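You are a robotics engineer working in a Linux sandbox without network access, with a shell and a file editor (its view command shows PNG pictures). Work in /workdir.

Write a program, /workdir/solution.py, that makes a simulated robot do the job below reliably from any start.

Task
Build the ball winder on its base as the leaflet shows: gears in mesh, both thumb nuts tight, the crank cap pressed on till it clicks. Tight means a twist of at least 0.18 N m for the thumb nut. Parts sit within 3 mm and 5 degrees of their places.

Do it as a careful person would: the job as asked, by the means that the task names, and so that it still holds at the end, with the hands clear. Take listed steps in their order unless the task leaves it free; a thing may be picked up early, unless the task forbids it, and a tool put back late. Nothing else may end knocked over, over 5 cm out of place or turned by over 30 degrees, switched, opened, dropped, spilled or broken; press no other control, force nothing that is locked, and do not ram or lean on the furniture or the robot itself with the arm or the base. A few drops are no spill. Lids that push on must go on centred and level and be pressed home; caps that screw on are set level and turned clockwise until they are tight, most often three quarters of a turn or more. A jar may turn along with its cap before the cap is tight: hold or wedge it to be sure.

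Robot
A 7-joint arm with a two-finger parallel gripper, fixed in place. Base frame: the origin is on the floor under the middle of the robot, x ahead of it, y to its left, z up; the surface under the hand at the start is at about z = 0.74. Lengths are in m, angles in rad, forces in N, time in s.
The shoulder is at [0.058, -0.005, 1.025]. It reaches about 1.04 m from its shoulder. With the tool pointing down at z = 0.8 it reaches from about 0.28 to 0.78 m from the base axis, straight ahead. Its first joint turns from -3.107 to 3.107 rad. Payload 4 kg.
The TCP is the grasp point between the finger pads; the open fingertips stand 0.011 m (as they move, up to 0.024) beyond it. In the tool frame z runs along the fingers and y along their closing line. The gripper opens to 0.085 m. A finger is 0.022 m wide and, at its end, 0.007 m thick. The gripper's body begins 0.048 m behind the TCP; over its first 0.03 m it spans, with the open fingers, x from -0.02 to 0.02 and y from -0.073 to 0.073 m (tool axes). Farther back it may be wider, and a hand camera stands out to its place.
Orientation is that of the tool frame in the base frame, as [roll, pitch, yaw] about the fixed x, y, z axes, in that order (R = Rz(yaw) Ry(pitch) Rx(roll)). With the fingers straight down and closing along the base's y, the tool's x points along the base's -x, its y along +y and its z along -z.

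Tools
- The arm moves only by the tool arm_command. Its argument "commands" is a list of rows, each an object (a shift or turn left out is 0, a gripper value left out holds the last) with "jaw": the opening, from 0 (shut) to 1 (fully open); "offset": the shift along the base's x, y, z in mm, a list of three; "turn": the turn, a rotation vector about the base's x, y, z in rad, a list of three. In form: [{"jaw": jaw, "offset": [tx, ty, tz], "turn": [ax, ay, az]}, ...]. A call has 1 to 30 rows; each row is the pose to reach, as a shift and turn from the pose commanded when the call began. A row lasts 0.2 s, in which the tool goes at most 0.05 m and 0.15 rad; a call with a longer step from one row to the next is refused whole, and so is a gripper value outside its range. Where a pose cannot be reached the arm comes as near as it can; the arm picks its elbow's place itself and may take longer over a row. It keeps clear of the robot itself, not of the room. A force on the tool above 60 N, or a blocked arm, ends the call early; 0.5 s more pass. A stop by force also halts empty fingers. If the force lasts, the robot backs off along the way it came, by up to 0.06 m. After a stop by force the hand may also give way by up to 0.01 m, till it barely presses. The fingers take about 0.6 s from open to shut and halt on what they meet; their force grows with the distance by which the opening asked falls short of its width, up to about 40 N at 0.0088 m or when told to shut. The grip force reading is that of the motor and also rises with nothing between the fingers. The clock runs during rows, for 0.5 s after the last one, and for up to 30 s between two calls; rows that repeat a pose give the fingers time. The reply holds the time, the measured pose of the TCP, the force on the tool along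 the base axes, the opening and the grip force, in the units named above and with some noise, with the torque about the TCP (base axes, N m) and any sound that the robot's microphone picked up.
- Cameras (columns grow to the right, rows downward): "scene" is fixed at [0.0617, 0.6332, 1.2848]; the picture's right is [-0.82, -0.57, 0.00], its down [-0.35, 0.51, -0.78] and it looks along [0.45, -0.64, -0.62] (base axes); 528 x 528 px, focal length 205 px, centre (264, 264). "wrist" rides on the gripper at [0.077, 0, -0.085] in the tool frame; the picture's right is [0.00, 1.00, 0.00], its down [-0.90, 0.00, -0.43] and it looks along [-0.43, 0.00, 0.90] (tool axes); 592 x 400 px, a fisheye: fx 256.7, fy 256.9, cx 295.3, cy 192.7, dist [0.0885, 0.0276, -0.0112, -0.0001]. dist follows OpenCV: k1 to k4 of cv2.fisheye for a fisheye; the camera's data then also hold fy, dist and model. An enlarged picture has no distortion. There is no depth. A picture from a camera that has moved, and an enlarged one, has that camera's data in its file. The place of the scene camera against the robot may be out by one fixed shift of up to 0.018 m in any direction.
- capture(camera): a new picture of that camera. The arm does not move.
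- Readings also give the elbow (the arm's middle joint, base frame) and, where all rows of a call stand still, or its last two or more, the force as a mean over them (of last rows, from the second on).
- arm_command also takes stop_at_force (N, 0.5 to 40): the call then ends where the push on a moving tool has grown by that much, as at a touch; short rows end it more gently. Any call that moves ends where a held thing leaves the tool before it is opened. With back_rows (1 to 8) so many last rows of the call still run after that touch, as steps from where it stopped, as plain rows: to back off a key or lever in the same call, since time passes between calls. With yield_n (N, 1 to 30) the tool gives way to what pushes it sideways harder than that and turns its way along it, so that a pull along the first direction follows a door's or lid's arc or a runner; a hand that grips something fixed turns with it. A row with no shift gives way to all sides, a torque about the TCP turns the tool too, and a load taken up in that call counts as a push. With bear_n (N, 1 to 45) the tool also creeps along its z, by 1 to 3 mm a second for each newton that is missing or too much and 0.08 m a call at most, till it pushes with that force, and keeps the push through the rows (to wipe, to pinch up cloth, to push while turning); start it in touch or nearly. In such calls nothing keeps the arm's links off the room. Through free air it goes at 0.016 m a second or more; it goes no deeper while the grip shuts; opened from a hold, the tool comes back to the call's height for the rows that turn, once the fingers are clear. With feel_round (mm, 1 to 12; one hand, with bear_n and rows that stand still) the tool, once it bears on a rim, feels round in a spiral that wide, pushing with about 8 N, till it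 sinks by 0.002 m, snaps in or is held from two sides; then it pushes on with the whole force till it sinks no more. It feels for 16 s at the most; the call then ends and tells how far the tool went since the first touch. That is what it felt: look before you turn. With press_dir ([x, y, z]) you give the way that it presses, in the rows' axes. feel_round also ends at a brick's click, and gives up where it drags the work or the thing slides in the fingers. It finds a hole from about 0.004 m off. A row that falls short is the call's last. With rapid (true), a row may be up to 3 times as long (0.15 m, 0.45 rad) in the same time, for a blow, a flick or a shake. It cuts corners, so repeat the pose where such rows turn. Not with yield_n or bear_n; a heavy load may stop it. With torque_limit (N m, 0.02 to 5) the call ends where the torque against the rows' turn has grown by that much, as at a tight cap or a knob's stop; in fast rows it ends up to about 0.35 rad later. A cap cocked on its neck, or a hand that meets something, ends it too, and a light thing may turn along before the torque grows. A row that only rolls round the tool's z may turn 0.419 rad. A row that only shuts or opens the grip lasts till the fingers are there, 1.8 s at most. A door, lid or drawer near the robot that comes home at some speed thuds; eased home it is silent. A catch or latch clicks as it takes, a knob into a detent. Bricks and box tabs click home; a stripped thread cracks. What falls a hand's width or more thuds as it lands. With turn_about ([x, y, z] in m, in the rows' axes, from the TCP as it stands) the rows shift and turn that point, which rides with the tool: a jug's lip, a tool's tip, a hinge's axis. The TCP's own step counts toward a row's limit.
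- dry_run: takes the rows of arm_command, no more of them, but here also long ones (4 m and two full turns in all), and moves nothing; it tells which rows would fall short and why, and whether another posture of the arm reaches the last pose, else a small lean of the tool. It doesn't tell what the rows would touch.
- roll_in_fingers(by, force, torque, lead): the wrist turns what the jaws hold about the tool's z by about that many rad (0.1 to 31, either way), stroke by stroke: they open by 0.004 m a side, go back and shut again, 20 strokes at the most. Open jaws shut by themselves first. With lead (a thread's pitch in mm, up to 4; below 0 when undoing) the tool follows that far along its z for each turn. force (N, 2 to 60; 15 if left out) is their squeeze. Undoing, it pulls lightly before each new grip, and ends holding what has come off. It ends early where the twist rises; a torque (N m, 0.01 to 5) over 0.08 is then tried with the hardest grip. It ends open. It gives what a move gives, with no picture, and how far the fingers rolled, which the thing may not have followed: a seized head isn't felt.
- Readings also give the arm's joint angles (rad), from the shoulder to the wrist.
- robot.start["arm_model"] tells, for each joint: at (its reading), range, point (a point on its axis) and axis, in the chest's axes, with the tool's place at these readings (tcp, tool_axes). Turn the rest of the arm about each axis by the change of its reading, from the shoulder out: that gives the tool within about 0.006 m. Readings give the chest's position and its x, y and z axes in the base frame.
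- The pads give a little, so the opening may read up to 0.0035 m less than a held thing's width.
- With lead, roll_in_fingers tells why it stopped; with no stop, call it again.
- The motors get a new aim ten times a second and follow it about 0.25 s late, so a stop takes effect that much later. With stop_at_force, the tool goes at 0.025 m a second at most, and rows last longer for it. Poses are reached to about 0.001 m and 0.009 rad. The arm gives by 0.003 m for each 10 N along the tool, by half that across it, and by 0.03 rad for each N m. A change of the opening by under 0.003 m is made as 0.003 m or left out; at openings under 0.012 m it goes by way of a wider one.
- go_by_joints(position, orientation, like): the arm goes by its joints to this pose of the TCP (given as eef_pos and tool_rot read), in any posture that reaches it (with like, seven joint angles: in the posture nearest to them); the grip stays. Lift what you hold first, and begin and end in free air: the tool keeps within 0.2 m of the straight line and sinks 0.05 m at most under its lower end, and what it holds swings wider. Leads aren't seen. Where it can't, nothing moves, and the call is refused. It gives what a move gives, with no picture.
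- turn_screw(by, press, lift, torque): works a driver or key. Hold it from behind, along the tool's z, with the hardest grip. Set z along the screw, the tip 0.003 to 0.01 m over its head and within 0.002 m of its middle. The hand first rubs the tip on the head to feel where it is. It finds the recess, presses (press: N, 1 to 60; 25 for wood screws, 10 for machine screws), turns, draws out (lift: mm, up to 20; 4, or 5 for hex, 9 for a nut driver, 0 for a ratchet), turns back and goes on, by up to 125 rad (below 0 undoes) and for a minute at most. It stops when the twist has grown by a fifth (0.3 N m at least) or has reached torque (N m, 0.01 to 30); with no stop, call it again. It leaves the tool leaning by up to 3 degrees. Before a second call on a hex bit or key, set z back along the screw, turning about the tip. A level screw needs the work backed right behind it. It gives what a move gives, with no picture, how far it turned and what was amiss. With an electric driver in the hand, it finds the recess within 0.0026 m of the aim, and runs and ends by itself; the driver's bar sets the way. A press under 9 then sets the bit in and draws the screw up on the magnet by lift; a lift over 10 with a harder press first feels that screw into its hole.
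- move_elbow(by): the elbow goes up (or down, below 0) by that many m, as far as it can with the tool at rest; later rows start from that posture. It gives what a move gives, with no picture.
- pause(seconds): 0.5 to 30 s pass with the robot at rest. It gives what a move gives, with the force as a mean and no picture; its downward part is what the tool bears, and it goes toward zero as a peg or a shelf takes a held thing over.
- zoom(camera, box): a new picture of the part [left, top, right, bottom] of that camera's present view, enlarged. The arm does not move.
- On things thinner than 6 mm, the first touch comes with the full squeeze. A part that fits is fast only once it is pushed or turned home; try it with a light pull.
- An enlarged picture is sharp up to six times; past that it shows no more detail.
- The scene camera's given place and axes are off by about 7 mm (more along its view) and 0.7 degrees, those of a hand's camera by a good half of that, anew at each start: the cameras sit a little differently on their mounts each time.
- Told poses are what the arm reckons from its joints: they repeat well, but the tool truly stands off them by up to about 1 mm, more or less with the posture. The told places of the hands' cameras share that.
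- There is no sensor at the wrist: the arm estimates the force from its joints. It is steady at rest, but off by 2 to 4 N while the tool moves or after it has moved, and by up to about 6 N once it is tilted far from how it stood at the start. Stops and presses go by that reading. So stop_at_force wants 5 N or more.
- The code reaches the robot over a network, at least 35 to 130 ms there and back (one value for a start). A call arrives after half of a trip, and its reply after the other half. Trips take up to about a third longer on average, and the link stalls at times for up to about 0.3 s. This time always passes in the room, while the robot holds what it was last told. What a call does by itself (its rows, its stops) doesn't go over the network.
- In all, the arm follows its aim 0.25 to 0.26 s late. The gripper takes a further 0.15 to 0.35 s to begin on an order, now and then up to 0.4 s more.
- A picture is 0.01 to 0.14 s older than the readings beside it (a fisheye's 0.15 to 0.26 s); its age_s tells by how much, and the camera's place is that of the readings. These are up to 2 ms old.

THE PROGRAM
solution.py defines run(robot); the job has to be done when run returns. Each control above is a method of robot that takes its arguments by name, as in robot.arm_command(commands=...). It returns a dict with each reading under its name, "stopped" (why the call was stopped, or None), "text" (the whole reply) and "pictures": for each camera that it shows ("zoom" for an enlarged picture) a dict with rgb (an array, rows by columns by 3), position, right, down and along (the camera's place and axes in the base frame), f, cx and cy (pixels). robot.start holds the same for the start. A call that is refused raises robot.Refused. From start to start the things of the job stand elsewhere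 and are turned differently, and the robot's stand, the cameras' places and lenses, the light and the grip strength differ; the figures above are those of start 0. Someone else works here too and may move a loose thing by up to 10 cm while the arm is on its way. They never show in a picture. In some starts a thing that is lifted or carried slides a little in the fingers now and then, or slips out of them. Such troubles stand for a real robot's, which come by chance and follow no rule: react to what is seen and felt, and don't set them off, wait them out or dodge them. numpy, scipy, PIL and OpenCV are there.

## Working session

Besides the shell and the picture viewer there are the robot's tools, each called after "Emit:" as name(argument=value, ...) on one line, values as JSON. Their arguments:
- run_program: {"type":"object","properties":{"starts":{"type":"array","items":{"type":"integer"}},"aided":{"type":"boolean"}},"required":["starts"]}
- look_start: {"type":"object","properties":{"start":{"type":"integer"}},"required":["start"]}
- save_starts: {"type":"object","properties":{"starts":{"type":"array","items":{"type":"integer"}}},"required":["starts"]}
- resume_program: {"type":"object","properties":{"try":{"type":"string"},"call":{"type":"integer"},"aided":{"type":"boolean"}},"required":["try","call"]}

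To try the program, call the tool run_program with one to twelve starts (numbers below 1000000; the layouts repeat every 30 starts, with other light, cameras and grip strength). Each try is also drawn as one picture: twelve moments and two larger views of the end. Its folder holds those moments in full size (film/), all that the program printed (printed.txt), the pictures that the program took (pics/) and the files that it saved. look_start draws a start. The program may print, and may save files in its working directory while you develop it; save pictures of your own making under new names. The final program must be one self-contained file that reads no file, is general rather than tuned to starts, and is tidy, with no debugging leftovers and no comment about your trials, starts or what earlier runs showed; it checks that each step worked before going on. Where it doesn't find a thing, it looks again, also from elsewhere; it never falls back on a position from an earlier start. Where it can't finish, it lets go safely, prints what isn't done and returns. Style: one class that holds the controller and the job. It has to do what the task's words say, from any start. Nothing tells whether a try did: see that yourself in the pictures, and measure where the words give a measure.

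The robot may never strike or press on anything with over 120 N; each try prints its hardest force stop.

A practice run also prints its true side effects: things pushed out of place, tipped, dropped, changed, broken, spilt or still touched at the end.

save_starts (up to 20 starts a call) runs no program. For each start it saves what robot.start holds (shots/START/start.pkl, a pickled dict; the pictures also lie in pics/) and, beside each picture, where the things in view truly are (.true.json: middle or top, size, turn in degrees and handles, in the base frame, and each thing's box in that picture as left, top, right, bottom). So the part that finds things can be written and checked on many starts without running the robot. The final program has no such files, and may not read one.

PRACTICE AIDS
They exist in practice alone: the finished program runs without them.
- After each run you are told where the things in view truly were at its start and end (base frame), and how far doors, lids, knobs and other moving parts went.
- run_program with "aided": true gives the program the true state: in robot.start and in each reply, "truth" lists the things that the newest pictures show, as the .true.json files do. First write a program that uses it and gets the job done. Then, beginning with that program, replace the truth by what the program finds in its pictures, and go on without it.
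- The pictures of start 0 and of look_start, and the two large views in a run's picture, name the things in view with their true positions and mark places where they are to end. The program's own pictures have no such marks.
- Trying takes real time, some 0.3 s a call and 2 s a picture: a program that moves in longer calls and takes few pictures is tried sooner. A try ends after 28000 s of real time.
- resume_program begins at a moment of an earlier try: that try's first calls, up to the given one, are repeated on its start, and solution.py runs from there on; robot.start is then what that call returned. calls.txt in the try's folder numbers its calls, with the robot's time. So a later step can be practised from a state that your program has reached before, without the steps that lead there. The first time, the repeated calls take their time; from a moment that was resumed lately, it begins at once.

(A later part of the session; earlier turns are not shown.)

```bash
cd /workdir; cat src/a_geometry.py
```

```text
"""Builds the ball winder on its base, in the order of the leaflet.

Lengths are in mm, angles in rad, poses are 4 x 4 matrices. A part's own frame has its origin in
the middle of its foot, with z up its bore. The winder's frame lies on top of its base, with x to
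the right and y to the back as in the leaflet's view from above.
"""
from itertools import product
from types import SimpleNamespace as Record

import cv2
import numpy as np
from scipy import ndimage
from scipy.spatial import ConvexHull
from scipy.spatial.transform import Rotation

PI = np.pi
DEG = PI / 180
UP = np.array([0.0, 0.0, 1.0])
inv = np.linalg.inv
norm = np.linalg.norm


# ---------------------------------------------------------------- poses

def pose(p=(0, 0, 0), turn=(0, 0, 0)):
    """The pose at p, turned by a rotation vector."""
    T = np.eye(4)
    T[:3, :3] = cv2.Rodrigues(np.array(turn, float))[0]
    T[:3, 3] = p
    return T


def upright(p, yaw=0.0):
    return pose(p, (0, 0, yaw))


def apply(T, points):
    return np.asarray(points, float) @ T[:3, :3].T + T[:3, 3]


def nudged(T, shift=(0, 0, 0), turn=(0, 0, 0)):
    """T shifted, and turned about its own origin, along the world's axes."""
    moved = pose(turn=turn) @ T
    moved[:3, 3] = T[:3, 3] + shift
    return moved


def turned(T, angles):
    """T turned about the vertical through its origin, by each of the angles."""
    return [nudged(T, turn=(0, 0, angle)) for angle in angles]


def turn_between(A, B):
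    return Rotation.from_matrix(B[:3, :3] @ A[:3, :3].T).as_rotvec()


def yaw_of(T):
    return np.arctan2(T[1, 0] - T[0, 1], T[0, 0] + T[1, 1])


def lean_of(T):
    return np.arccos(np.clip(T[2, 2], -1, 1))


def wrap(angle, period=2 * PI):
    return (angle + period / 2) % period - period / 2


# ---------------------------------------------------------------- solids

def drum(z0, z1, r0, r1=None, x=0, y=0):
    return ("drum", x, y, z0, z1, r0, r0 if r1 is None else r1)


def box(z0, z1, half_x, half_y, x=0, y=0):
    return ("box", x, y, z0, z1, half_x, half_y)


def bar(z0, z1, half_x, half_y):
    """A long box in six pieces, so that its outline can bend in the fisheye."""
    return [box(z0, z1, half_x / 6 + 0.3, half_y, x=half_x * k / 6) for k in range(-5, 6, 2)]


def gap_to(solids, points):
    """Distance of each point from the nearest solid; below zero inside."""
    gap = np.full(points.shape[:-1], np.inf)
    for form, x, y, z0, z1, a, b in solids:
        dx, dy, z = points[..., 0] - x, points[..., 1] - y, points[..., 2]
        if form == "drum":
            side = np.hypot(dx, dy) - a - (b - a) * np.clip((z - z0) / (z1 - z0), 0, 1)
        else:
            side = np.maximum(abs(dx) - a, abs(dy) - b)
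        gap = np.minimum(gap, np.maximum(side, np.maximum(z0 - z, z - z1)))
    return gap


def lowest_point(solids, T):
    """The height of the lowest point of the solids at the pose T."""
    up = T[2, :3]
    return T[2, 3] + min(up[0] * x + up[1] * y + min(up[2] * z0, up[2] * z1)
                         - (max(a, b) * np.hypot(*up[:2]) if form == "drum" else abs(up[0]) * a + abs(up[1]) * b)
                         for form, x, y, z0, z1, a, b in solids)


def skin(solids, step=5.0):
    """Points spread over the surfaces of the solids."""
    points = []
    for form, x, y, z0, z1, a, b in solids:
        if form == "drum":
            rim = np.linspace(0, 2 * PI, max(10, int(2 * PI * max(a, b) / step)), endpoint=False)
            rim, half = np.column_stack([np.cos(rim), np.sin(rim)]), max(a, b)
        else:
            t = np.linspace(-1, 1, int(2 * max(a, b) / step) + 2)
            rim = np.vstack([np.column_stack(c) for s in (-1, 1) for c in ((t, 0 * t + s), (0 * t + s, t))])
            half = min(a, b)
        levels = [(1, t) for t in np.linspace(0, 1, int((z1 - z0) / step) + 2)]
        levels += [(s, 1) for s in np.arange(0, 1, min(1, 1.5 * step / half))]
        for scale, t in levels:
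            size = a + (b - a) * t if form == "drum" else np.array([a, b])
            points.append(np.column_stack([rim * size * scale + (x, y), np.full(len(rim), z0 + (z1 - z0) * t)]))
    return np.vstack(points)


def hidden(solids, points, eye, margin):
    """Which points the solids, grown by margin, hide from the eye."""
    steps = np.concatenate([np.arange(0.7, 12, 0.7), np.arange(12, 140, 2.0)])
    way = (eye - points) / norm(eye - points, axis=1, keepdims=True)
    return (gap_to(solids, points[:, None] + way[:, None] * steps[:, None]) < margin).any(axis=1)


# ---------------------------------------------------------------- edges: rows of place and direction

def ring(r, z, x=0, y=0):
    a = np.linspace(0, 2 * PI, int(np.clip(5 * r, 28, 90)), endpoint=False)
    return np.column_stack([x + r * np.cos(a), y + r * np.sin(a), z + 0 * a, -np.sin(a), np.cos(a), 0 * a])


def line(a, b, count=None, trim=0.08):
    a, b = np.array(a, float), np.array(b, float)
    length = norm(b - a)
    t = np.linspace(trim, 1 - trim, count or int(np.clip(length / 1.5, 3, 50)))[:, None]
    return np.hstack([a + t * (b - a), np.tile((b - a) / length, (len(t), 1))])


def square(half_x, half_y):
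    return np.array([[half_x, half_y], [-half_x, half_y], [-half_x, -half_y], [half_x, -half_y]])


def polygon(corners, z):
    return np.vstack([line((*a, z), (*b, z)) for a, b in zip(corners, np.roll(corners, -1, axis=0))])


def flanks(eye, z0, z1, r0, r1=None, x=0, y=0):
    """The two lines at which a drum's side is seen to end."""
    r1 = r0 if r1 is None else r1
    dx, dy = eye[0] - x, eye[1] - y
    spread = np.arccos(np.clip((r0 + (r1 - r0) * (eye[2] - z0) / (z1 - z0)) / (np.hypot(dx, dy) + 1e-6), -1, 1))
    count = int(np.clip((z1 - z0) / 2, 4, 16))
    return np.vstack([line((x + r0 * np.cos(a), y + r0 * np.sin(a), z0),
                           (x + r1 * np.cos(a), y + r1 * np.sin(a), z1), count)
                      for a in np.arctan2(dy, dx) + np.array([-spread, spread])])


def rounded_block(eye, corners, z0, z1, radius):
    """The outline of a block with rounded edges; its corners run anticlockwise."""
    edges = []
    for a, b in zip(corners, np.roll(corners, -1, axis=0)):
        out = np.array([b[1] - a[1], a[0] - b[0]]) / norm(b - a)
        across = (eye[:2] - a) @ out + radius
        z = z1 - radius if across < radius else z0 + radius
        rise = eye[2] - z
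        angle = np.arctan2(rise, across) - np.arccos(min(radius / np.hypot(across, rise), 1))
        shift, z = out * radius * (np.cos(angle) - 1), z + radius * np.sin(angle)
        edges.append(line((*(a + shift), z), (*(b + shift), z), trim=min(0.3, 4 / norm(b - a))))
    return np.vstack(edges)


def teeth(count, root, tip):
    tooth = [line((root, s * 2.3, 8), (tip, s * 0.95, 8), 2, 0.3) for s in (-1, 1)]
    tooth.append(line((tip, -1, 8), (tip, 1, 8), 1, 0.5))
    return np.vstack([moved_edges(upright((0, 0, 0), 2 * PI * k / count), np.vstack(tooth)) for k in range(count)])


def flutes(count, root, tip, z):
    corners = [(r * np.cos(k * PI / count), r * np.sin(k * PI / count), z) for k, r in enumerate([tip, root] * count + [tip])]
    return np.vstack([line(a, b, 1, 0.5) for a, b in zip(corners, corners[1:])])


def moved_edges(T, edges):
    return np.hstack([apply(T, edges[:, :3]), edges[:, 3:] @ T[:3, :3].T])


def hoop(eye, z, radius, wire):
    a = np.linspace(0, 2 * PI, 28, endpoint=False)
    middle = np.column_stack([radius * np.cos(a), 0 * a, z + radius * np.sin(a)])
    along = np.column_stack([-np.sin(a), 0 * a, np.cos(a)])
    out = np.cross(along, eye - middle)
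    out /= norm(out, axis=1, keepdims=True)
    return np.vstack([np.hstack([middle + s * wire * out, along]) for s in (-1, 1)])


# ---------------------------------------------------------------- the kit

BASE_HEIGHT = 16.0
REST_HEIGHT = 12.0
PINS = {"large": (45.1, 0, 54), "middle": (-17.7, 0, 29), "small": (-55.5, 0, 54),
        "right": (115, 0, 43), "left": (-115, 0, 43), "corner": (-118, 47, 18)}
AXLES = ("large", "middle", "small")
CRANK_ARM = np.array([[-14.1, -13.4], [19.3, -13.4], [54.3, -7.9], [54.3, 7.9], [19.3, 13.4], [-14.1, 13.4]])
CRANK_SOLIDS = [box(0, 12, 15, 13, x=1.5), box(0, 12, 9, 11, x=25), box(0, 12, 10.5, 8, x=43),
                drum(12, 43, 7.5, 9.1, x=45), drum(42.5, 48, 9.1, 4.5, x=45)]
CRANK_WALLS = [box(0.8, 11.8, *size) for s in (-1, 1) for size in ((1.6, 12, 10.1 * s, 0), (11, 1.6, 0, 10.1 * s))]
DRIVE_EDGES = np.vstack([ring(4.2, 41), polygon(square(6.8, 6.8), 41), polygon(square(8, 8), 39.5),
                         ring(11.4, 28), ring(12, 27.4)]
                        + [line((*c, 28), (*c, 39.5)) for c in square(8, 8)])
NUT_EDGES = [ring(4.3, 15), flutes(24, 12.45, 13.1, 14.4), flutes(24, 12.45, 13.1, 5.6), ring(7.8, 0), ring(4.3, 0)]
DRIVE_SOLIDS = [drum(0, 27.6, 12), box(20, 39.8, 8, 8), box(30, 41, 6.8, 6.8)]


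def base_edges(eye):
    edges = [rounded_block(eye, square(135, 62), -BASE_HEIGHT, 0, 2)]
    for name, (x, y, top) in PINS.items():
        edges += [ring(2.95 if name in ("left", "right") else 2.8, top, x, y), flanks(eye, 4, top - 3, 4, x=x, y=y)]
        if name in AXLES:
            edges.append(ring(8, 2, x, y))
    return edges


def plate_edges(eye):
    holes = (("left", 4.3), ("right", 4.3), ("middle", 4.2), ("large", 12.5), ("small", 12.5))
    return [polygon(square(128, 20), 5)] + [ring(r, 5, PINS[name][0]) for name, r in holes]


def shape(colour, solids, edges, period=None, painted=None, opaque=None, teeth=0):
    """period: the turn after which it looks the same; painted: how many of the solids have the colour; opaque: what hides edges."""
    hulls, middle = [skin([s], 12.0) for s in solids], skin(solids[:painted]).mean(axis=0)
    return Record(colour=colour, solids=solids, opaque=opaque or solids, edges=edges, period=period, teeth=teeth, skin=skin(solids, 4.0),
                  hulls=hulls, painted=hulls[:painted], middle=middle, radius=norm(np.vstack(hulls) - middle, axis=1).max(),
                  height=max(s[4] for s in solids))


def gear(colour, count, root, hub, hub_edges, period):
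    wheel = teeth(count, root, root + 5.1)
    return shape(colour, [drum(0, 7.9, root + 3)] + hub, lambda eye: [wheel, hub_edges, flanks(eye, 9, hub[0][4] - 1, hub[0][5])],
                 period, opaque=[drum(0, 7.9, root)] + hub, teeth=count)


def joined(things):
    """The things as one shape in the world's frame."""
    def edges(eye):
        return [moved_edges(t.pose, np.vstack(SHAPES[t.kind].edges(apply(inv(t.pose), eye)))) for t in things]

    return Record(opaque=[], edges=edges, period=None, teeth=0)


def leaflet_shape():
    """The leaflet on its stand, from the middle of its lower edge: a wedge with a foot behind."""
    def slope(x, t):
        return np.array([210 * x, 146 * t, 3 + 262 * t])

    cells = [np.array([slope(x + dx, t + dt) for dx in (0, 0.25) for dt in (0, 0.25)])
             for x in np.arange(-1, 1, 0.25) for t in np.arange(0, 1, 0.25)]
    sheet = np.array([slope(x, t) for x in np.linspace(-1, 1, 54) for t in np.linspace(0, 1, 40)])
    foot = (1, 1.32, 0.02)
    edges = [line(slope(-1, 0), slope(1, 0))] + [line(slope(x, 0), slope(x, 0.8), 25) for x in (-1, 1)]
    return Record(colour="any", solids=[], opaque=[], edges=lambda eye: edges, skin=np.vstack([sheet, sheet[abs(sheet[:, 0]) > 200] * foot]),
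                  hulls=[np.vstack([cell, cell * foot]) for cell in cells], radius=290)


SHAPES = {
    "base": shape("white", bar(-BASE_HEIGHT, 0, 134.3, 61.5) + [drum(0, top - 2, 4, x=x, y=y) for x, y, top in PINS.values()]
                  + [box(-BASE_HEIGHT, -10, 8, 11, x=x) for x in (-142, 142)], base_edges, 2 * PI, painted=6),
    "leaflet": leaflet_shape(),
    "rest": shape("any", [box(0, REST_HEIGHT, 6, 26, x=x) for x in (-88, 88)] + bar(0, REST_HEIGHT, 88, 8), None),
    "plate": shape("grey", bar(0, 5, 127.7, 20), plate_edges, 2 * PI),
    "large": gear("red", 32, 37, DRIVE_SOLIDS, DRIVE_EDGES, PI / 2),
    "middle": gear("yellow", 18, 19.6, [drum(0, 20.6, 9)], np.vstack([ring(4.2, 21), ring(8.4, 21), ring(9, 20.4)]), PI / 9),
    "small": gear("blue", 12, 12.1, DRIVE_SOLIDS, DRIVE_EDGES, PI / 2),
    "cone": shape("white", [drum(0, 4, 34), drum(3, 84, 17.3, 12.9), drum(83, 88, 15, 14)],
                  lambda eye: [polygon(square(8.5, 8.5), 0), ring(34, 0), ring(34, 4), ring(15, 84), ring(14, 88), flanks(eye, 5, 78, 17.2, 13.2)]),
    "crank": shape("red", CRANK_SOLIDS, lambda eye: [polygon(square(8.33, 8.33), 0.3), polygon(square(8.33, 8.33), 12.3),
                                                     rounded_block(eye, CRANK_ARM, 0, 12.3, 1.9), flanks(eye, 16, 42, 8.2, 9.35, x=45)],
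                   2 * PI, painted=3, opaque=CRANK_WALLS + CRANK_SOLIDS[1:]),
    "nut": shape("yellow", [drum(5, 14.5, 12.5), drum(0, 5.5, 8)], lambda eye: NUT_EDGES, PI / 12),
    "guide": shape("green", [drum(0, 18.4, 10), drum(18, 31.2, 9.4), drum(31, 35.2, 9.4, 5), drum(35, 84, 1.3), box(83, 100, 8, 1)],
                   lambda eye: [ring(10, 0), ring(10, 18.8), ring(9.4, 31.6), ring(5, 35.6), flanks(eye, 1, 17, 10), flanks(eye, 20, 30, 9.4),
                                flanks(eye, 38, 80, 1.55), hoop(eye, 91.5, 7.3, 1.37)], PI, painted=3),
    "spacer": shape("black", [drum(0, 23.6, 9)],
                    lambda eye: [ring(4.4, 0), ring(4.4, 24), ring(8.4, 24), ring(9, 23.4), ring(9, 0.5), flanks(eye, 1, 23, 9)]),
    "cap": shape("black", [drum(0, 10, 10), drum(9, 12.6, 9.4), drum(12, 15, 9, 4)],
                 lambda eye: [ring(10, 0), ring(4.3, 0), ring(10, 10), ring(9.4, 12.6), flanks(eye, 1, 10, 10)]),
}

# The leaflet's steps: the part, its pin, and the height of its foot over the base.
STEPS = [("large", "large", 2), ("middle", "middle", 2), ("small", "small", 2), ("spacer", "right", 0), ("spacer", "left", 0),
         ("plate", None, 24), ("nut", "right", 29), ("nut", "left", 29), ("crank", "large", 29.5), ("cap", "large", 44),
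         ("cone", "small", 30), ("guide", "corner", 0)]
THREAD_LENGTH = 7.3
THREAD_PITCH = 1.25
TIGHT_TWIST, LAST_TWIST = 0.2, 0.45  # N m


def hold(width, z, depth, x=0, headings=np.arange(24) * PI / 12, across=0.0):
    """A place to grip a part: its width at the point x, z, and how far the fingertips best reach past that."""
    return Record(width=width, frame=pose((x, 0, z), (across, 0, 0)), depths=(depth, 3.5, 1.2), headings=headings)


def end_faces(height):
    """The hold on the two ends of a part that lies on its side."""
    return hold(height, height / 2, 7, headings=(0, PI), across=89.9 * DEG)


# A part is mounted by its first hold; the others serve to fetch it or to stand it up.
HOLDS = {"large": [hold(24, 19, 8.5)], "middle": [hold(18, 16, 5.5), hold(48, 4, 8)],
         "small": [hold(24, 19, 8.5), hold(33, 4, 8), end_faces(41)], "spacer": [hold(18, 12, 7), hold(18, 18, 7), end_faces(24)],
         "plate": [hold(40, 2.5, 8.5, x, (0, PI)) for x in (0, -22, 22, -44, 44)], "nut": [hold(26, 10, 7), hold(26, 7, 5), end_faces(15)],
         "crank": [hold(27, 7, 5, headings=(0, PI)), hold(17, 30, 8, x=45, headings=(PI / 2, -PI / 2))],
         "cap": [hold(20, 7, 5), hold(20, 3, 5), end_faces(15)], "cone": [hold(30, 60, 10), hold(32, 36, 10)],
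         "guide": [hold(4, 63, 8, headings=(0, PI)), hold(20, 17, 8)]}

# How the hand may stand to a part to mount it, or to fetch it: tilt and cant in degrees, and how far aside.
STRAIGHT = [(0, 0, aside) for aside in (0, -4.5, 4.5)]
MOUNTING = {"plate": list(product((0, 8, 16, 24, 32), (0, -3, 3, -6, 6), [0])), "nut": STRAIGHT[:1], "cap": STRAIGHT[:1],
            "guide": STRAIGHT[:1]}
FETCHING = list(product(range(-175, 176, 5), [0], (0, -3.5, 3.5, -7, 7)))
FETCHING_PLATE = list(product(range(-40, 41, 10), range(-48, 49, 6), [0]))

# The leans, in degrees, from which a part drops back on its foot, and at which it rests when it has tipped.
LEANS = {"large": (40, []), "middle": (40, [141]), "small": (18, [103]), "spacer": (10, [90]), "plate": (0, []),
         "nut": (20, [90, 98]), "crank": (14, [90]), "cap": (20, [90]), "cone": (20, [104]), "guide": (7, [90])}
MOST_LEAN = {"plate": 60, "spacer": 100}
CLEAR_HEIGHT = 148.0
CARRY_HEIGHT = 30.0
SAG = 20.0  # more room under a tall part, which can slide far before it drops

# The turns, in degrees, that a close look tries from what the outline suggested.
TURNS_TO_TRY = {"large": np.arange(0, 11.25, 0.75), "middle": np.arange(0, 20, 1.25), "small": np.arange(0, 30, 2),
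                "plate": np.add.outer((0, 180), np.arange(-4, 4.1, 0.5)).ravel(), "crank": np.arange(-14, 14.1),
                "guide": np.arange(0, 180, 5), "nut": np.arange(0, 15, 1.5)}

# The share of its edges that a close look meets on a part that is what it seems.
GOOD_SHARE = {"large": 0.5, "middle": 0.5, "small": 0.5, "spacer": 0.65, "plate": 0.5, "nut": 0.62, "crank": 0.42, "cap": 0.65,
              "cone": 0.55, "guide": 0.5}


def stands(T):
    """Whether a part at T stands upright on the table, or on the plate's rest."""
    return lean_of(T) < 0.01 and abs(T[2, 3] - TABLE - REST_HEIGHT / 2) < REST_HEIGHT / 2 + 0.01


def on_pin(thing, seat):
    """Whether a part sits on the pin of a seat, at whatever height."""
    return norm((thing.pose - seat)[:2, 3]) < 3 and lean_of(thing.pose) < 12 * DEG


def loose_part(kind, T, score, sure=False):
    """An entry of the map; sure once its kind is certain, measured once it was seen from three sides."""
    return Record(kind=kind, pose=T, score=score, sure=sure, measured=False)


def alike(kind):
    """The kinds that can't be told apart from afar."""
    return ("spacer", "cap") if kind in ("spacer", "cap") else (kind,)


def overlap(a, b):
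    """Whether two things would take up the same room."""
    points = apply(inv(b.pose) @ a.pose, SHAPES[a.kind].skin[::3])
    near = a.kind in alike(b.kind) and norm((a.pose - b.pose)[:2, 3]) < 17
    return near or gap_to(SHAPES[b.kind].solids, points).min() < -2


# ---------------------------------------------------------------- the hand, in the tool's frame

FULL_OPENING = 85.0
PALM = [box(-80, -58, 30, 45)]
TOLD_MOUNT = pose((76.9, 0, -83.5), (0, -np.arcsin(0.4301), 0)) @ upright((0, 0, 0), PI / 2)


def fingertip(opening):
    """How far the fingertips stand beyond the TCP."""
    return np.sqrt(57.5 ** 2 - (opening / 2 - 5.7) ** 2) - 33


def finger_solids(opening):
    tip, half = fingertip(opening), opening / 2
    return [solid for s in (-1, 1) for solid in (
        box(tip - 37.5, tip, 11, 3.5, y=s * (half + 3.5)),
        box(tip - 37.5, tip - 8, 8, 3.5, y=s * (half + 9)),
        box(tip - 58, tip - 36, 19.5, 9, y=s * (half + 10)),
        box(tip - 58, tip - 36, 14, 17, y=s * (half + 18)),
        box(-66, tip - 56, 19.5, half / 4 + 24, y=s * (0.75 * half + 25)))]


def hand_solids(opening):
    body = [box(-100, -60, 30, 70), drum(-330, -72, 46), box(-130, -84, 15, 22, x=-48)]
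    cameras = [box(-135, -74, 38, 20, x=68), box(-180, -140, 40, 50, x=42)]
    return finger_solids(opening) + body + cameras


SHUT_HAND = hand_solids(25)


# ---------------------------------------------------------------- the arm

TABLE = 740.0
SHOULDER = np.array([60.0, 0.0, 1025.0])
UPPER_ARM, FOREARM, WRIST_TO_TCP = 420.8, 314.3, 309.5
REACH = 727.0
BEND_LIMIT = 2.0
ROLL_LIMIT = 150 * DEG
DOWN = pose(turn=(PI, 0, 0))


def tool_pose(p, heading, tilt=0.0, cant=0.0):
    """Fingers down, the camera toward heading; tilt swings the fingers toward the camera's side, cant across."""
    return upright(p, heading) @ pose(turn=(0, -tilt, 0)) @ pose(turn=(cant, 0, 0)) @ DOWN


def grip_pose(hold, heading, tilt=0.0, cant=0.0, aside=0.0, depth=0.0):
    """The tool's pose in a part's frame: the hold's point lies aside along the pads, and depth behind their tips."""
    return hold.frame @ tool_pose((0, 0, 0), heading, tilt, cant) @ pose((aside, 0, depth - fingertip(hold.width)))


def backed(T, by):
    """The tool's pose T drawn back, as nearly upward as the pads allow."""
    way = UP - T[:3, 1] * T[2, 1]
    return nudged(T, by * way / norm(way))


def rest_for(kind, grip):
    """The most upright way to set a part down from a grip: (its lean, its pose on the table at the origin), or None."""
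    spare, tipped = LEANS[kind]
    level = pose(turn=np.cross(grip[:3, 1], UP) * -np.arcsin(grip[2, 1]) / np.hypot(*grip[:2, 1]))
    for lean in [s * a * DEG for a in [0, spare / 2, spare] + tipped for s in (1, -1)]:
        T = pose(turn=(level @ grip)[:3, 1] * lean) @ level
        T = nudged(T, (TABLE - (SHAPES[kind].skin @ T[2, :3]).min()) * UP)
        if -44 * DEG < np.arctan2((T @ grip)[2, 0], -(T @ grip)[2, 2]) < 60 * DEG:
            lift = max(TABLE + 1.5 - lowest_point(SHUT_HAND, T @ grip), 0)
            if lift < (15 if kind == "plate" else 2):
                return max(abs(lean), PI / 2 * (abs(grip[2, 1]) > 0.9)), nudged(T, lift * UP)
    return None


def to_polar(T):
    """A tool pose as the arm sees it: radius, bearing, height, roll from the bearing, tilt and cant."""
    x, y = T[:2, 3] - SHOULDER[:2]
    heading, tilt, cant = np.arctan2(T[1, 0], T[0, 0]), np.arcsin(np.clip(T[2, 0], -1, 1)), np.arctan2(-T[2, 1], -T[2, 2])
    return np.array([np.hypot(x, y), np.arctan2(y, x), T[2, 3], wrap(heading - np.arctan2(y, x)), tilt, cant])


def from_polar(radius, bearing, height, roll, tilt=0.0, cant=0.0):
    p = (SHOULDER[0] + radius * np.cos(bearing), SHOULDER[1] + radius * np.sin(bearing), height)
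    return tool_pose(p, bearing + roll, tilt, cant)


def wrist_bend(T):
    """The angle between the forearm and the tool, with the elbow up."""
    wrist = apply(T, (0, 0, -WRIST_TO_TCP)) - SHOULDER
    span = norm(wrist)
    slope = np.arcsin(wrist[2] / span) - np.arccos(np.clip((FOREARM ** 2 + span ** 2 - UPPER_ARM ** 2) / (2 * FOREARM * span), -1, 1))
    return np.arccos(np.clip(T[:3, 2] @ (*wrist[:2] / norm(wrist[:2]) * np.cos(slope), np.sin(slope)), -1, 1))


def within_reach(T):
    """T, drawn in level toward the shoulder as far as the arm needs."""
    wrist = apply(T, (0, 0, -WRIST_TO_TCP)) - SHOULDER
    share = min(np.sqrt(max(REACH ** 2 - wrist[2] ** 2, 0)) / norm(wrist[:2]), 1)
    while wrist_bend(near := nudged(T, wrist * (1, 1, 0) * (share - 1))) > BEND_LIMIT and share > 0.6:
        share -= 0.003
    return near


def reachable(T, rise=40):
    """Whether the arm can take the pose and rise straight from it."""
    raised, wrist = nudged(T, rise * UP), apply(T, (0, 0, -WRIST_TO_TCP)) - SHOULDER
    return abs(to_polar(T)[3]) < ROLL_LIMIT and norm(wrist) > 290 and norm(within_reach(raised) - raised) < 0.01


def between(A, B, step):
    """Poses from A to B, at most step and a row's turn apart."""
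    shift, turn = B[:3, 3] - A[:3, 3], turn_between(A, B)
    count = int(max(norm(shift) / step, norm(turn) / 0.145)) + 1
    return [nudged(A, shift * k / count, turn * k / count) for k in range(1, count + 1)]


def stages(a, b, step):
    """Polar figures that change evenly from a to b, at most step and a row's turn apart."""
    d = b - a
    length = norm([d[0], d[1] * max(a[0], b[0]), d[2]])
    count = int(max(length / step, (abs(d[1] + d[3]) + abs(d[4]) + abs(d[5])) / 0.14)) + 1
    return [a + d * k / count for k in range(1, count + 1)]


def swing(a, b, step=36.0):
    return [within_reach(from_polar(*figures)) for figures in stages(a, b, step)]


def ways(a, b, sideways):
    """The corners of ways between two poses in polar figures: straight, nearer to the robot, and with sideways also bowed out."""
    a, b = a * (1, 1, 0, 1, 1, 1), b * (1, 1, 0, 1, 1, 1)
    yield [a, b]
    for inner in (560, 480, 400):
        if max(a[0], b[0]) > inner:
            yield [a] + [np.array([min(f[0], inner), *f[1:]]) for f in (a, b)] + [b]
    radius = (a[0] + b[0]) / 2
    across = np.array([(b - a)[1] * radius, (a - b)[0]])
    for by, t in product((-140, -90, -50, 50, 90, 140), (0.1, 0.35)) if sideways and norm(across) > 60 else ():
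        bow = np.array([*(across * by / norm(across) / (1, radius)), 0, 0, 0, 0])
        corners = [a + (b - a) * share + bow for share in (t, 1 - t)]
        if all(340 < f[0] < 740 for f in corners):
            yield [a] + corners + [b]


def skyline(things, margin=12, cell=4):
    """A function that gives the height which clears the things by margin, over any points."""
    def cells(points):
        return tuple(np.clip(points[:, :2] / cell + 300, 0, 599).astype(int).T)

    heights = np.full((600, 600), TABLE, np.float32)
    for thing in things:
        points = apply(thing.pose, SHAPES[thing.kind].skin)
        np.maximum.at(heights, cells(points), points[:, 2] + margin)
    heights = cv2.dilate(heights, cv2.getStructuringElement(cv2.MORPH_ELLIPSE, (2 * (margin // cell) + 3,) * 2))
    return lambda points: heights[cells(points)]
```

```bash
cd /workdir; sed -n 1,380p src/c_job.py
```

```text
# ---------------------------------------------------------------- the job

class WinderBuilder:
    def __init__(self, robot):
        self.robot = robot
        self.reading = robot.start
        self.lens = lens_of(robot.start["pictures"]["wrist"])
        self.mount = TOLD_MOUNT
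        self.aim = make_view(robot.start["pictures"]["wrist"], self.mount, FULL_OPENING).tool
        self.base = None
        self.fixed, self.loose, self.mistakes, self.taken_from = [], [], [], []
        self.mounted, self.fumbled = {}, set()
        self.load = None
        self.clicked = False
        self.mishaps = (RuntimeError, ValueError, robot.Refused)

    # ------------------------------------------------------------ moving

    def read(self, reading):
        """Takes in the reply to a move; notices a click, and a load that has gone."""
        self.reading = reading
        self.clicked |= any(row.startswith("heard") and ("snap" in row or "click" in row) for row in reading["text"].splitlines())
        if self.load is not None and ("left the tool" in str(reading["stopped"]) or self.opening() < max(self.load.width - 4, 1)):
            kind, self.load, self.aim = self.load.kind, None, self.measured()
            raise RuntimeError(f"the {kind} has slipped out of the fingers")

    def measured(self):
        turn = Rotation.from_euler("xyz", self.reading["tool_rot"]).as_rotvec()
        return pose(1000 * np.asarray(self.reading["eef_pos"]), turn)

    def opening(self):
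        return 1000 * self.reading["gripper_width"]

    def follow(self, path, opening=None, step=40.0, settle=2, **options):
        """Moves the tool through the poses of path. Tells whether it got to the end."""
        poses = [T for A, B in zip([self.aim] + path, path) for T in between(A, B, step)] + path[-1:] * settle
        while poses:
            count = 30 if max(norm(turn_between(self.aim, T)) for T in poses[:30]) < 2.9 else 20
            part, poses = poses[:count], poses[count:]
            jaw = {} if opening is None else {"jaw": float(np.clip(opening / FULL_OPENING, 0, 1))}
            rows = [{"offset": (T[:3, 3] - self.aim[:3, 3]).tolist(), "turn": turn_between(self.aim, T).tolist(), **jaw}
                    for T in part]
            self.read(self.robot.arm_command(commands=rows, **options))
            self.aim, got = part[-1], self.measured()
            if self.reading["stopped"] or norm(got[:3, 3] - self.aim[:3, 3]) > 12:
                self.aim = got
                return False
        return True

    def polar(self):
        """The tool's polar figures, with the roll counted the way the last joint is wound."""
        figures, joint = to_polar(self.aim), self.reading["joint angles"][-1]
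        if abs(figures[3]) > ROLL_LIMIT:
            figures[3] = joint + wrap(figures[3] - joint)
        return figures

    def go(self, path, opening=None, **options):
        """Follows a path through free air."""
        if not self.follow(path, opening, **options):
            raise RuntimeError(f"the arm stopped on its way: {self.reading['stopped']}")

    def untangle(self):
        """Brings the arm back to its plain posture, high over open table, if the shoulder or the wrist has flipped."""
        joints, (_, bearing, _, roll, _, _) = self.reading["joint angles"], to_polar(self.aim)
        if abs(wrap(joints[0] - bearing)) > PI / 2 or abs(wrap(joints[4])) > PI / 2:
            self.rise(max(TABLE + 260 - self.aim[2, 3], 0))
            self.follow(swing(to_polar(self.aim), np.array([470, bearing, TABLE + 260, roll, 0, 0])))
            like = [float(bearing), 0.5, 0.0, 1.5, 0.0, 1.1, float(np.clip(to_polar(self.aim)[3], -2.8, 2.8))]
            self.read(self.robot.go_by_joints(position=self.reading["eef_pos"], orientation=self.reading["tool_rot"], like=like))
            say('joints', joints, self.reading["joint angles"])
            self.aim = self.measured()

    def raise_elbow(self):
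        """Brings the elbow up if the upper arm has rolled, which keeps the joints off their ends."""
        if abs(self.reading["joint angles"][2]) > 0.25:
            self.read(self.robot.move_elbow(by=0.2))
            self.aim = self.measured()

    def set_jaws(self, opening):
        self.follow([self.aim], opening)

    def shift(self, by, turn=0.0, **options):
        return self.follow([nudged(self.aim, by, (0, 0, turn))], **options)

    def gaps(self, T, opening, things):
        """How far the hand at T stays from the table and from each thing nearby."""
        solids, frame = hand_solids(opening), inv(T)
        clouds = [apply(frame @ thing.pose, SHAPES[thing.kind].skin) for thing in things]
        clouds = [p[(p[:, 2] < 35) & (abs(p[:, 0]) < np.where(p[:, 2] > -48, 30, 120)) & (abs(p[:, 1]) < 90)] for p in clouds]
        return np.array([lowest_point(solids, T) - TABLE] + [gap_to(solids, p).min() for p in clouds if len(p)])

    def travel(self, target, opening=None):
        """Goes to the target, or as low over it as is safe, past everything on the table. A load is carried low and gently."""
        points, floor, step = skin(hand_solids(max(self.opening(), opening or 0)), 10.0), TABLE + CLEAR_HEIGHT, 30.0
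        if self.load is not None:
            form = SHAPES[self.load.kind]
            load = apply(self.load.hold, form.skin)
            points, floor, step = np.vstack([points, load, load + (0, 0, SAG * (form.height > 60))]), TABLE, 20.0
        a, b = self.polar(), to_polar(target)
        clear = skyline(self.fixed + self.loose, 12 if self.load is None or self.load.direct else 20)

        def course(corners):
            """The stages by way of the corners, each as low as is safe, with slopes that the arm can follow."""
            route = np.array(corners[:1] + [f for g, h in zip(corners, corners[1:]) if norm(h - g) > 1e-3 for f in stages(g, h, step)])
            route[:, 2] = floor
            for figures, _ in product(route, range(2)):
                placed = apply(within_reach(from_polar(*figures)), points)
                figures[2] += max((np.maximum(clear(placed), TABLE + CARRY_HEIGHT) - placed[:, 2]).max(), 0)
            route[0, 2], route[-1, 2] = max(route[0, 2], a[2]), max(route[-1, 2], b[2])
            apart = np.maximum(abs(np.subtract.outer(range(len(route)), range(len(route)))) - 1, 0)
            end, route[:, 2] = route[-1].copy(), (route[:, 2] - step * apart).max(axis=1)
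            return route, end

        route, end = min(map(course, ways(a, b, self.load is not None)), key=lambda c: c[0][:, 2].mean() + c[0][:, 2].max() + len(c[0]))
        up = swing(a, route[0], step) if route[0, 2] > a[2] + 1 else []
        down = swing(route[-1], end, step) if route[-1, 2] > end[2] + 1 else []
        self.go(up + [within_reach(from_polar(*figures)) for figures in route] + down, opening, step=1.5 * step)

    def glide(self, target, **options):
        self.go([within_reach(T) for T in between(self.aim, target, 25)], **options)

    def rise(self, by):
        self.glide(nudged(self.aim, by * UP))

    # ------------------------------------------------------------ looking

    def view_of(self, picture):
        view = make_view(picture, self.mount, self.opening())
        self.aim = nudged(self.aim, 0.5 * (view.tool - self.aim)[:3, 3], 0.5 * turn_between(self.aim, view.tool))
        return view

    def capture(self):
        return self.view_of(self.robot.capture(camera="wrist")["pictures"]["wrist"])

    def zoom(self, points, least=100):
        """An enlarged picture of the points."""
        pixels = to_pixels(self.lens, apply(inv(self.aim @ self.mount), points))
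        low, high = np.clip([pixels.min(axis=0), pixels.max(axis=0)], 0, (592, 400))
        half = int(np.clip((high - low).max() / 2 + 10, least / 2, 190))
        u, v = np.clip((low + high) / 2, half, (592 - half, 400 - half)).astype(int).tolist()
        return self.view_of(self.robot.zoom(camera="wrist", box=[u - half, v - half, u + half, v + half])["pictures"]["zoom"])

    def zoom_on(self, kind, T):
        return self.zoom(apply(T, SHAPES[kind].skin))

    def zoom_under(self, kind, T):
        """An enlarged picture of a part and of what lies under it."""
        points = apply(T, SHAPES[kind].skin)
        return self.zoom(np.vstack([points, points - 45 * UP]), 200)

    def look_down(self, radius, bearing):
        """A picture from high above; further out, the hand is higher and leans outward."""
        height, tilt = np.interp(radius, (420, 660), (225, 255)), np.interp(radius, (420, 660), (8, 20))
        self.untangle()
        self.go(swing(self.polar(), np.array([radius, bearing, TABLE + height, 0, tilt * DEG, 0])), FULL_OPENING)
        self.raise_elbow()
        return self.capture()

    def hover(self, point, aside=0.0):
        """Brings the camera over a point, or aside of it."""
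        radius, bearing = to_polar(pose(point))[:2]
        tilt = np.interp(radius, (600, 900), (0, 35)) * DEG
        self.travel(from_polar(max(radius - 130 * np.tan(tilt), 330), bearing + aside / radius, TABLE, 0, tilt), FULL_OPENING)

    def calibrate(self, guess):
        """Measures the base from several sides, which also tells how the camera sits on the hand."""
        views, bases = [], []
        for x, height, roll in ((0, 220, 0), (90, 135, 45), (-90, 135, 135), (0, 220, 145), (90, 135, -135), (-90, 135, -45)):
            radius, bearing = to_polar(guess @ pose((x, 0, 0)))[:2]
            self.go(swing(self.polar(), np.array([radius, bearing, TABLE + height, roll * DEG, 0, 0])))
            view = self.zoom_on("base", guess)
            turns = np.arange(-2, 2.1) if bases else np.add.outer((0, 180), np.arange(-5, 5.1)).ravel()
            share, T = locate(view, SHAPES["base"], turned(guess, turns * DEG), grid(1.2, (24, 0, 0), (0, 24, 0)),
                              [3, 3, 5, 0.01, 0.01, 0.02], [])
            share, T = locate(view, SHAPES["base"], [nudged(T, z * UP) for z in range(-9, 10, 3)], grid(0.6, (4, 0, 0), (0, 4, 0)),
                              [3, 3, 5, 0.01, 0.01, 0.02], [])
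            say('base', round(share, 2), T[:3, 3])
            if not bases:
                if share < 0.5:
                    return False
                guess = upright((*T[:2, 3], TABLE + BASE_HEIGHT), yaw_of(T))
            views.append(view)
            bases.append(T)
        share, self.mount, self.base = fit_mount(views, bases)
        say('mount', share, self.mount[:3, 3] - TOLD_MOUNT[:3, 3], 1000 * turn_between(TOLD_MOUNT, self.mount), self.base[:3, 3], yaw_of(self.base))
        self.rise(120)
        return share > 0.6

    def find_base(self):
        stance = [pose((0, 0, TABLE + BASE_HEIGHT))]
        for bearing in (0, -45, 45, -90, 90, -20, 20):
            view = self.look_down(500, bearing * DEG)
            for score, guess in find_outlines(view, sort_colours(view), "base", stance, 36)[:1]:
                if score > 0.7 and self.calibrate(guess):
                    self.fixed.append(Record(kind="base", pose=self.base))
                    return
        raise LookupError("the base was not found")

    def find_leaflet(self):
        """The leaflet stands behind the base; the hand has to keep clear of it."""
        guess = self.base @ pose((0, 190, -BASE_HEIGHT))
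        for radius in (660, 600, 540):
            view = self.look_down(radius, to_polar(self.base)[1])
            score, T = search_edges(view, SHAPES["leaflet"], turned(guess, np.arange(-10, 10.1) * DEG), grid(2.5, (90, 0, 0), (0, 70, 0)), [])
            if score > 0.4:
                self.fixed.append(Record(kind="leaflet", pose=T))
                self.note(view)
                return

    def survey(self, variant=0):
        """Looks over the whole table from two arcs; each variant from other places."""
        middle = to_polar(self.base)[1] + (0, 14, -14)[variant % 3] * DEG
        near, far = ((410, 660), (470, 700), (380, 600))[variant % 3]
        self.rise(max(TABLE + 200 - self.aim[2, 3], 0))
        for radius, offset in ((far, 0), (far, 33), (near, 36), (near, 0), (near, -36), (far, -33))[0 if self.mounted or variant else 1:]:
            self.note(self.look_down(radius, middle + offset * DEG))
        say('map', [(t.kind, t.pose[:2, 3].round().tolist(), round(t.score, 2)) for t in self.loose])

    def note(self, view):
        """Brings the list of loose parts up to date with what a view shows."""
        wanted = [kind for kind, pin, _ in STEPS if (kind, pin) not in self.mounted]
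        colours = sort_colours(view)
        found, bare = find_parts(view, colours, self.fixed, wanted)
        found += find_strays(view, colours, wanted[0], self.fixed + [t for t in self.loose + found if t.sure or t.score > 0.6])
        for thing in found:
            thing.score *= 0.4 ** sum(kind in alike(thing.kind) and norm(p - thing.pose[:2, 3]) < 25 for kind, p in self.mistakes)
        found = [t for t in found if t.score > 0.15 and to_polar(t.pose)[0] > 250]
        kept = []
        for old in self.loose:
            cover = stencil(view, SHAPES[old.kind].painted, old.pose)
            if cover.sum() < 12 or bare[cover].mean() < 0.75:
                old.score *= 0.99
                kept.append(old)
        self.loose = []
        for thing in sorted(kept + found, key=lambda t: -t.score - t.sure):
            room = sum(map(wanted.count, alike(thing.kind))) - sum(t.kind in alike(thing.kind) for t in self.loose)
            if room > 0 and not any(overlap(thing, other) for other in self.loose):
                self.loose.append(thing)

    def examine(self, thing):
        """Measures a standing part from close by, which also tells a spacer from the cap. Tells whether it fits."""
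        view = self.zoom_on(thing.kind, thing.pose)
        blockers = blockers_near(thing.pose, [t for t in self.fixed + self.loose if t is not thing])
        fits = []
        for kind in alike(thing.kind):
            poses = turned(thing.pose, np.multiply(TURNS_TO_TRY.get(kind, [0]), DEG))
            fits.append((*locate(view, SHAPES[kind], poses, grid(0.4, (12, 0, 0), (0, 12, 0)), [2, 2, 0, 0, 0, 0.1], blockers), kind))
        share, T, kind = max(fits, key=lambda f: f[0])
        say('examine', kind, [round(f[0], 2) for f in fits], T[:3, 3], round(yaw_of(T) / DEG, 1), 'moved', (T - thing.pose)[:2, 3])
        if share < GOOD_SHARE[kind] - 0.15 * thing.measured:
            return False
        thing.kind, thing.pose, thing.sure = kind, T, True
        return True

    def measure(self, thing):
        """Measures a part that may lie anyhow, from three sides. Tells whether it is there."""
        point, views = apply(thing.pose, SHAPES[thing.kind].middle), []
        for aside in (140, -140, 0):
            self.hover(point, aside)
            views.append(self.zoom(point + (SHAPES[thing.kind].radius + 25) * np.vstack([np.eye(3), -np.eye(3)]), 200))
        known = [t for t in self.fixed + self.loose if t is not thing]
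        say('measure', thing.kind, point)
        score, T, kind = max(((*fit_anyhow(views, kind, point, known), kind) for kind in alike(thing.kind)), key=lambda f: f[0])
        say('measured', kind, round(score, 2), T[:3, 3], round(lean_of(T) / DEG), round(yaw_of(T) / DEG))
        if score < 0.4:
            self.mistakes.append((thing.kind, thing.pose[:2, 3]))
            self.forget(thing)
            return False
        thing.kind, thing.pose, thing.sure, thing.measured = kind, T, True, True
        for level in (TABLE, TABLE + REST_HEIGHT) if kind == "plate" else (TABLE,):
            if lean_of(T) < (3 if kind == "plate" else 15) * DEG and abs(T[2, 3] - level) < 3:
                thing.pose = upright((*apply(T, SHAPES[kind].middle * UP)[:2], level), yaw_of(T))
                self.examine(thing)
        self.fixed = [t for t in self.fixed if t.kind != "rest" or not overlap(thing, t)]
        return True

    def forget(self, thing):
        self.loose = [t for t in self.loose if t is not thing]

    # ------------------------------------------------------------ planning grips

    def goals(self, kind, pin, height):
        """The poses in which a part may sit in its place, the leaflet's own first."""
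        x, y = PINS[pin][:2] if pin else (0, 0)
        seat = self.base @ pose((x, y, height))
        if kind == "plate":
            return [seat]
        if kind == "guide":
            return turned(seat, (PI / 2, -PI / 2))
        if kind == "large":
            return turned(seat, np.arange(4) * PI / 2)
        if kind == "crank":
            square = wrap(yaw_of(self.mounted["large", "large"].pose) - yaw_of(seat), PI / 2)
            return turned(seat, [square - PI / 2])
        if kind in AXLES:
            driver = AXLES[AXLES.index(kind) - 1]
            phase = wrap((yaw_of(self.mounted[driver, driver].pose) - yaw_of(seat) - PI) * SHAPES[driver].teeth)
            return turned(seat, (PI - phase + 2 * PI * np.arange(SHAPES[kind].teeth)) / SHAPES[kind].teeth)
        return turned(seat, np.arange(24) * PI / 12)

    def crowding(self, T, opening, things):
        """A cost that grows as the hand comes near things on its way down to T; infinite where it would touch."""
        if not reachable(T):
            return np.inf
        gaps = self.gaps(T, opening, things)
        if gaps.min() < 1.1 or any(self.gaps(within_reach(backed(T, by)), opening, things).min() < 1.5 for by in (20, 45, 80)):
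            return np.inf
        return (np.maximum(9 - gaps, 0) ** 2).sum() + 2 * to_polar(T)[3] ** 2

    def best_goal(self, grip, width, goals, things):
        things = [t for t in things if norm((t.pose - goals[0])[:2, 3]) < 150 + SHAPES[t.kind].radius]
        costs = [self.crowding(goal @ grip, width + 10, things) for goal in goals]
        return min(costs), goals[int(np.argmin(costs))]

    def grips(self, thing, holds, stances):
        """The ways to take a part as it lies that the arm can reach: (awkwardness, the tool's pose in the part's frame, width)."""
        for hold in holds:
            headings = [heading for heading in hold.headings if abs((thing.pose @ grip_pose(hold, heading))[2, 1]) < 0.85]
            for heading, (tilt, cant, aside) in product(headings, stances):
                grip = grip_pose(hold, heading, tilt * DEG, cant * DEG, aside)
                T, span = thing.pose @ grip, hold.width * np.array([np.cos(cant * DEG), abs(np.sin(cant * DEG))])
                if T[2, 2] < -0.5 and abs(T[2, 1]) < 0.6 and reachable(T):
                    roll, lean, slant = abs(to_polar(T)[3:])
                    cost = (lean * (0.5 + roll) + 3 * slant) / DEG + 3 * abs(aside) + abs(hold.frame[0, 3]) + 2 * abs(cant)
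                    cost += 40 * (thing.kind == "crank" and heading == 0)
                    for depth in hold.depths:
                        deeper = grip @ pose((0, 0, depth + max(span[1] / 2 - 2.5, 0)))
                        if lowest_point(finger_solids(hold.width)[::5], thing.pose @ deeper) > TABLE + 0.7:
                            yield cost + 6 * (hold.depths[0] - depth), deeper, span[0] + span[1] / 8

    def best_grip(self, thing, options, goals=None):
        """The grip that has most room at the part, and at one of the goals if there are any; None if there is none."""
        others, best = [t for t in self.fixed + self.loose if t is not thing], None

        def passes(T, opening):
            return gap_to(hand_solids(opening), apply(inv(T) @ thing.pose, SHAPES[thing.kind].skin)).min() > 0.8

        for awkwardness, grip, width in sorted(options, key=lambda o: o[0]):
            if best is not None and awkwardness > min(best.cost, best.awkwardness + 30):
                break
            T = thing.pose @ grip
            for spare in (12, 6) if passes(T, width + 4) and self.gaps(T, width, others).min() > 0.3 else ():
                cost = awkwardness + 3 * (12 - spare) + self.crowding(T, width + spare, others)
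                if cost < (np.inf if best is None else best.cost) and all(passes(backed(T, by), width + spare) for by in (0, 15, 35)):
                    cost += self.best_goal(grip, width, goals, others)[0] if goals else 0
                    if cost < (np.inf if best is None else best.cost):
                        best = Record(cost=cost, awkwardness=awkwardness, grip=grip, width=width, opening=width + spare, direct=bool(goals))
        return best

    def plan_grip(self, thing, goals):
        """A grip with which a part can go straight to its place; else one to fetch it nearer or stand it up; else None."""
        kind, plate = thing.kind, thing.kind == "plate"
        if stands(thing.pose) or plate or on_pin(thing, goals[0]) and kind in ("nut", "cap"):
            plan = self.best_grip(thing, self.grips(thing, HOLDS[kind] if plate else HOLDS[kind][:1], MOUNTING.get(kind, STRAIGHT)), goals)
            if plan:
                return plan
        options = self.grips(thing, HOLDS[kind], FETCHING_PLATE if plate else FETCHING)
        rests = ((cost, grip, width, rest_for(kind, grip)) for cost, grip, width in options)
        return self.best_grip(thing, [(cost + 4 * rest[0] / DEG, grip, width) for cost, grip, width, rest in rests if rest])

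    # ------------------------------------------------------------ taking and putting

    def approach(self, kind, goals):
        """Brings the hand over a loose part of this kind, and measures the part."""
        surveys = 0
        for _ in range(9):
            options = [t for t in self.loose if t.kind == kind or t.kind in alike(kind) and not t.sure]
            if not options:
                if surveys == 3:
                    break
                self.survey(surveys)
                surveys += 1
                continue
            self.untangle()
            thing = min(options, key=lambda t: (t.kind != kind, stands(t.pose), to_polar(t.pose)[0]))
            plan = self.plan_grip(thing, goals) if stands(thing.pose) else None
            if plan:
                self.travel(thing.pose @ plan.grip, FULL_OPENING)
```

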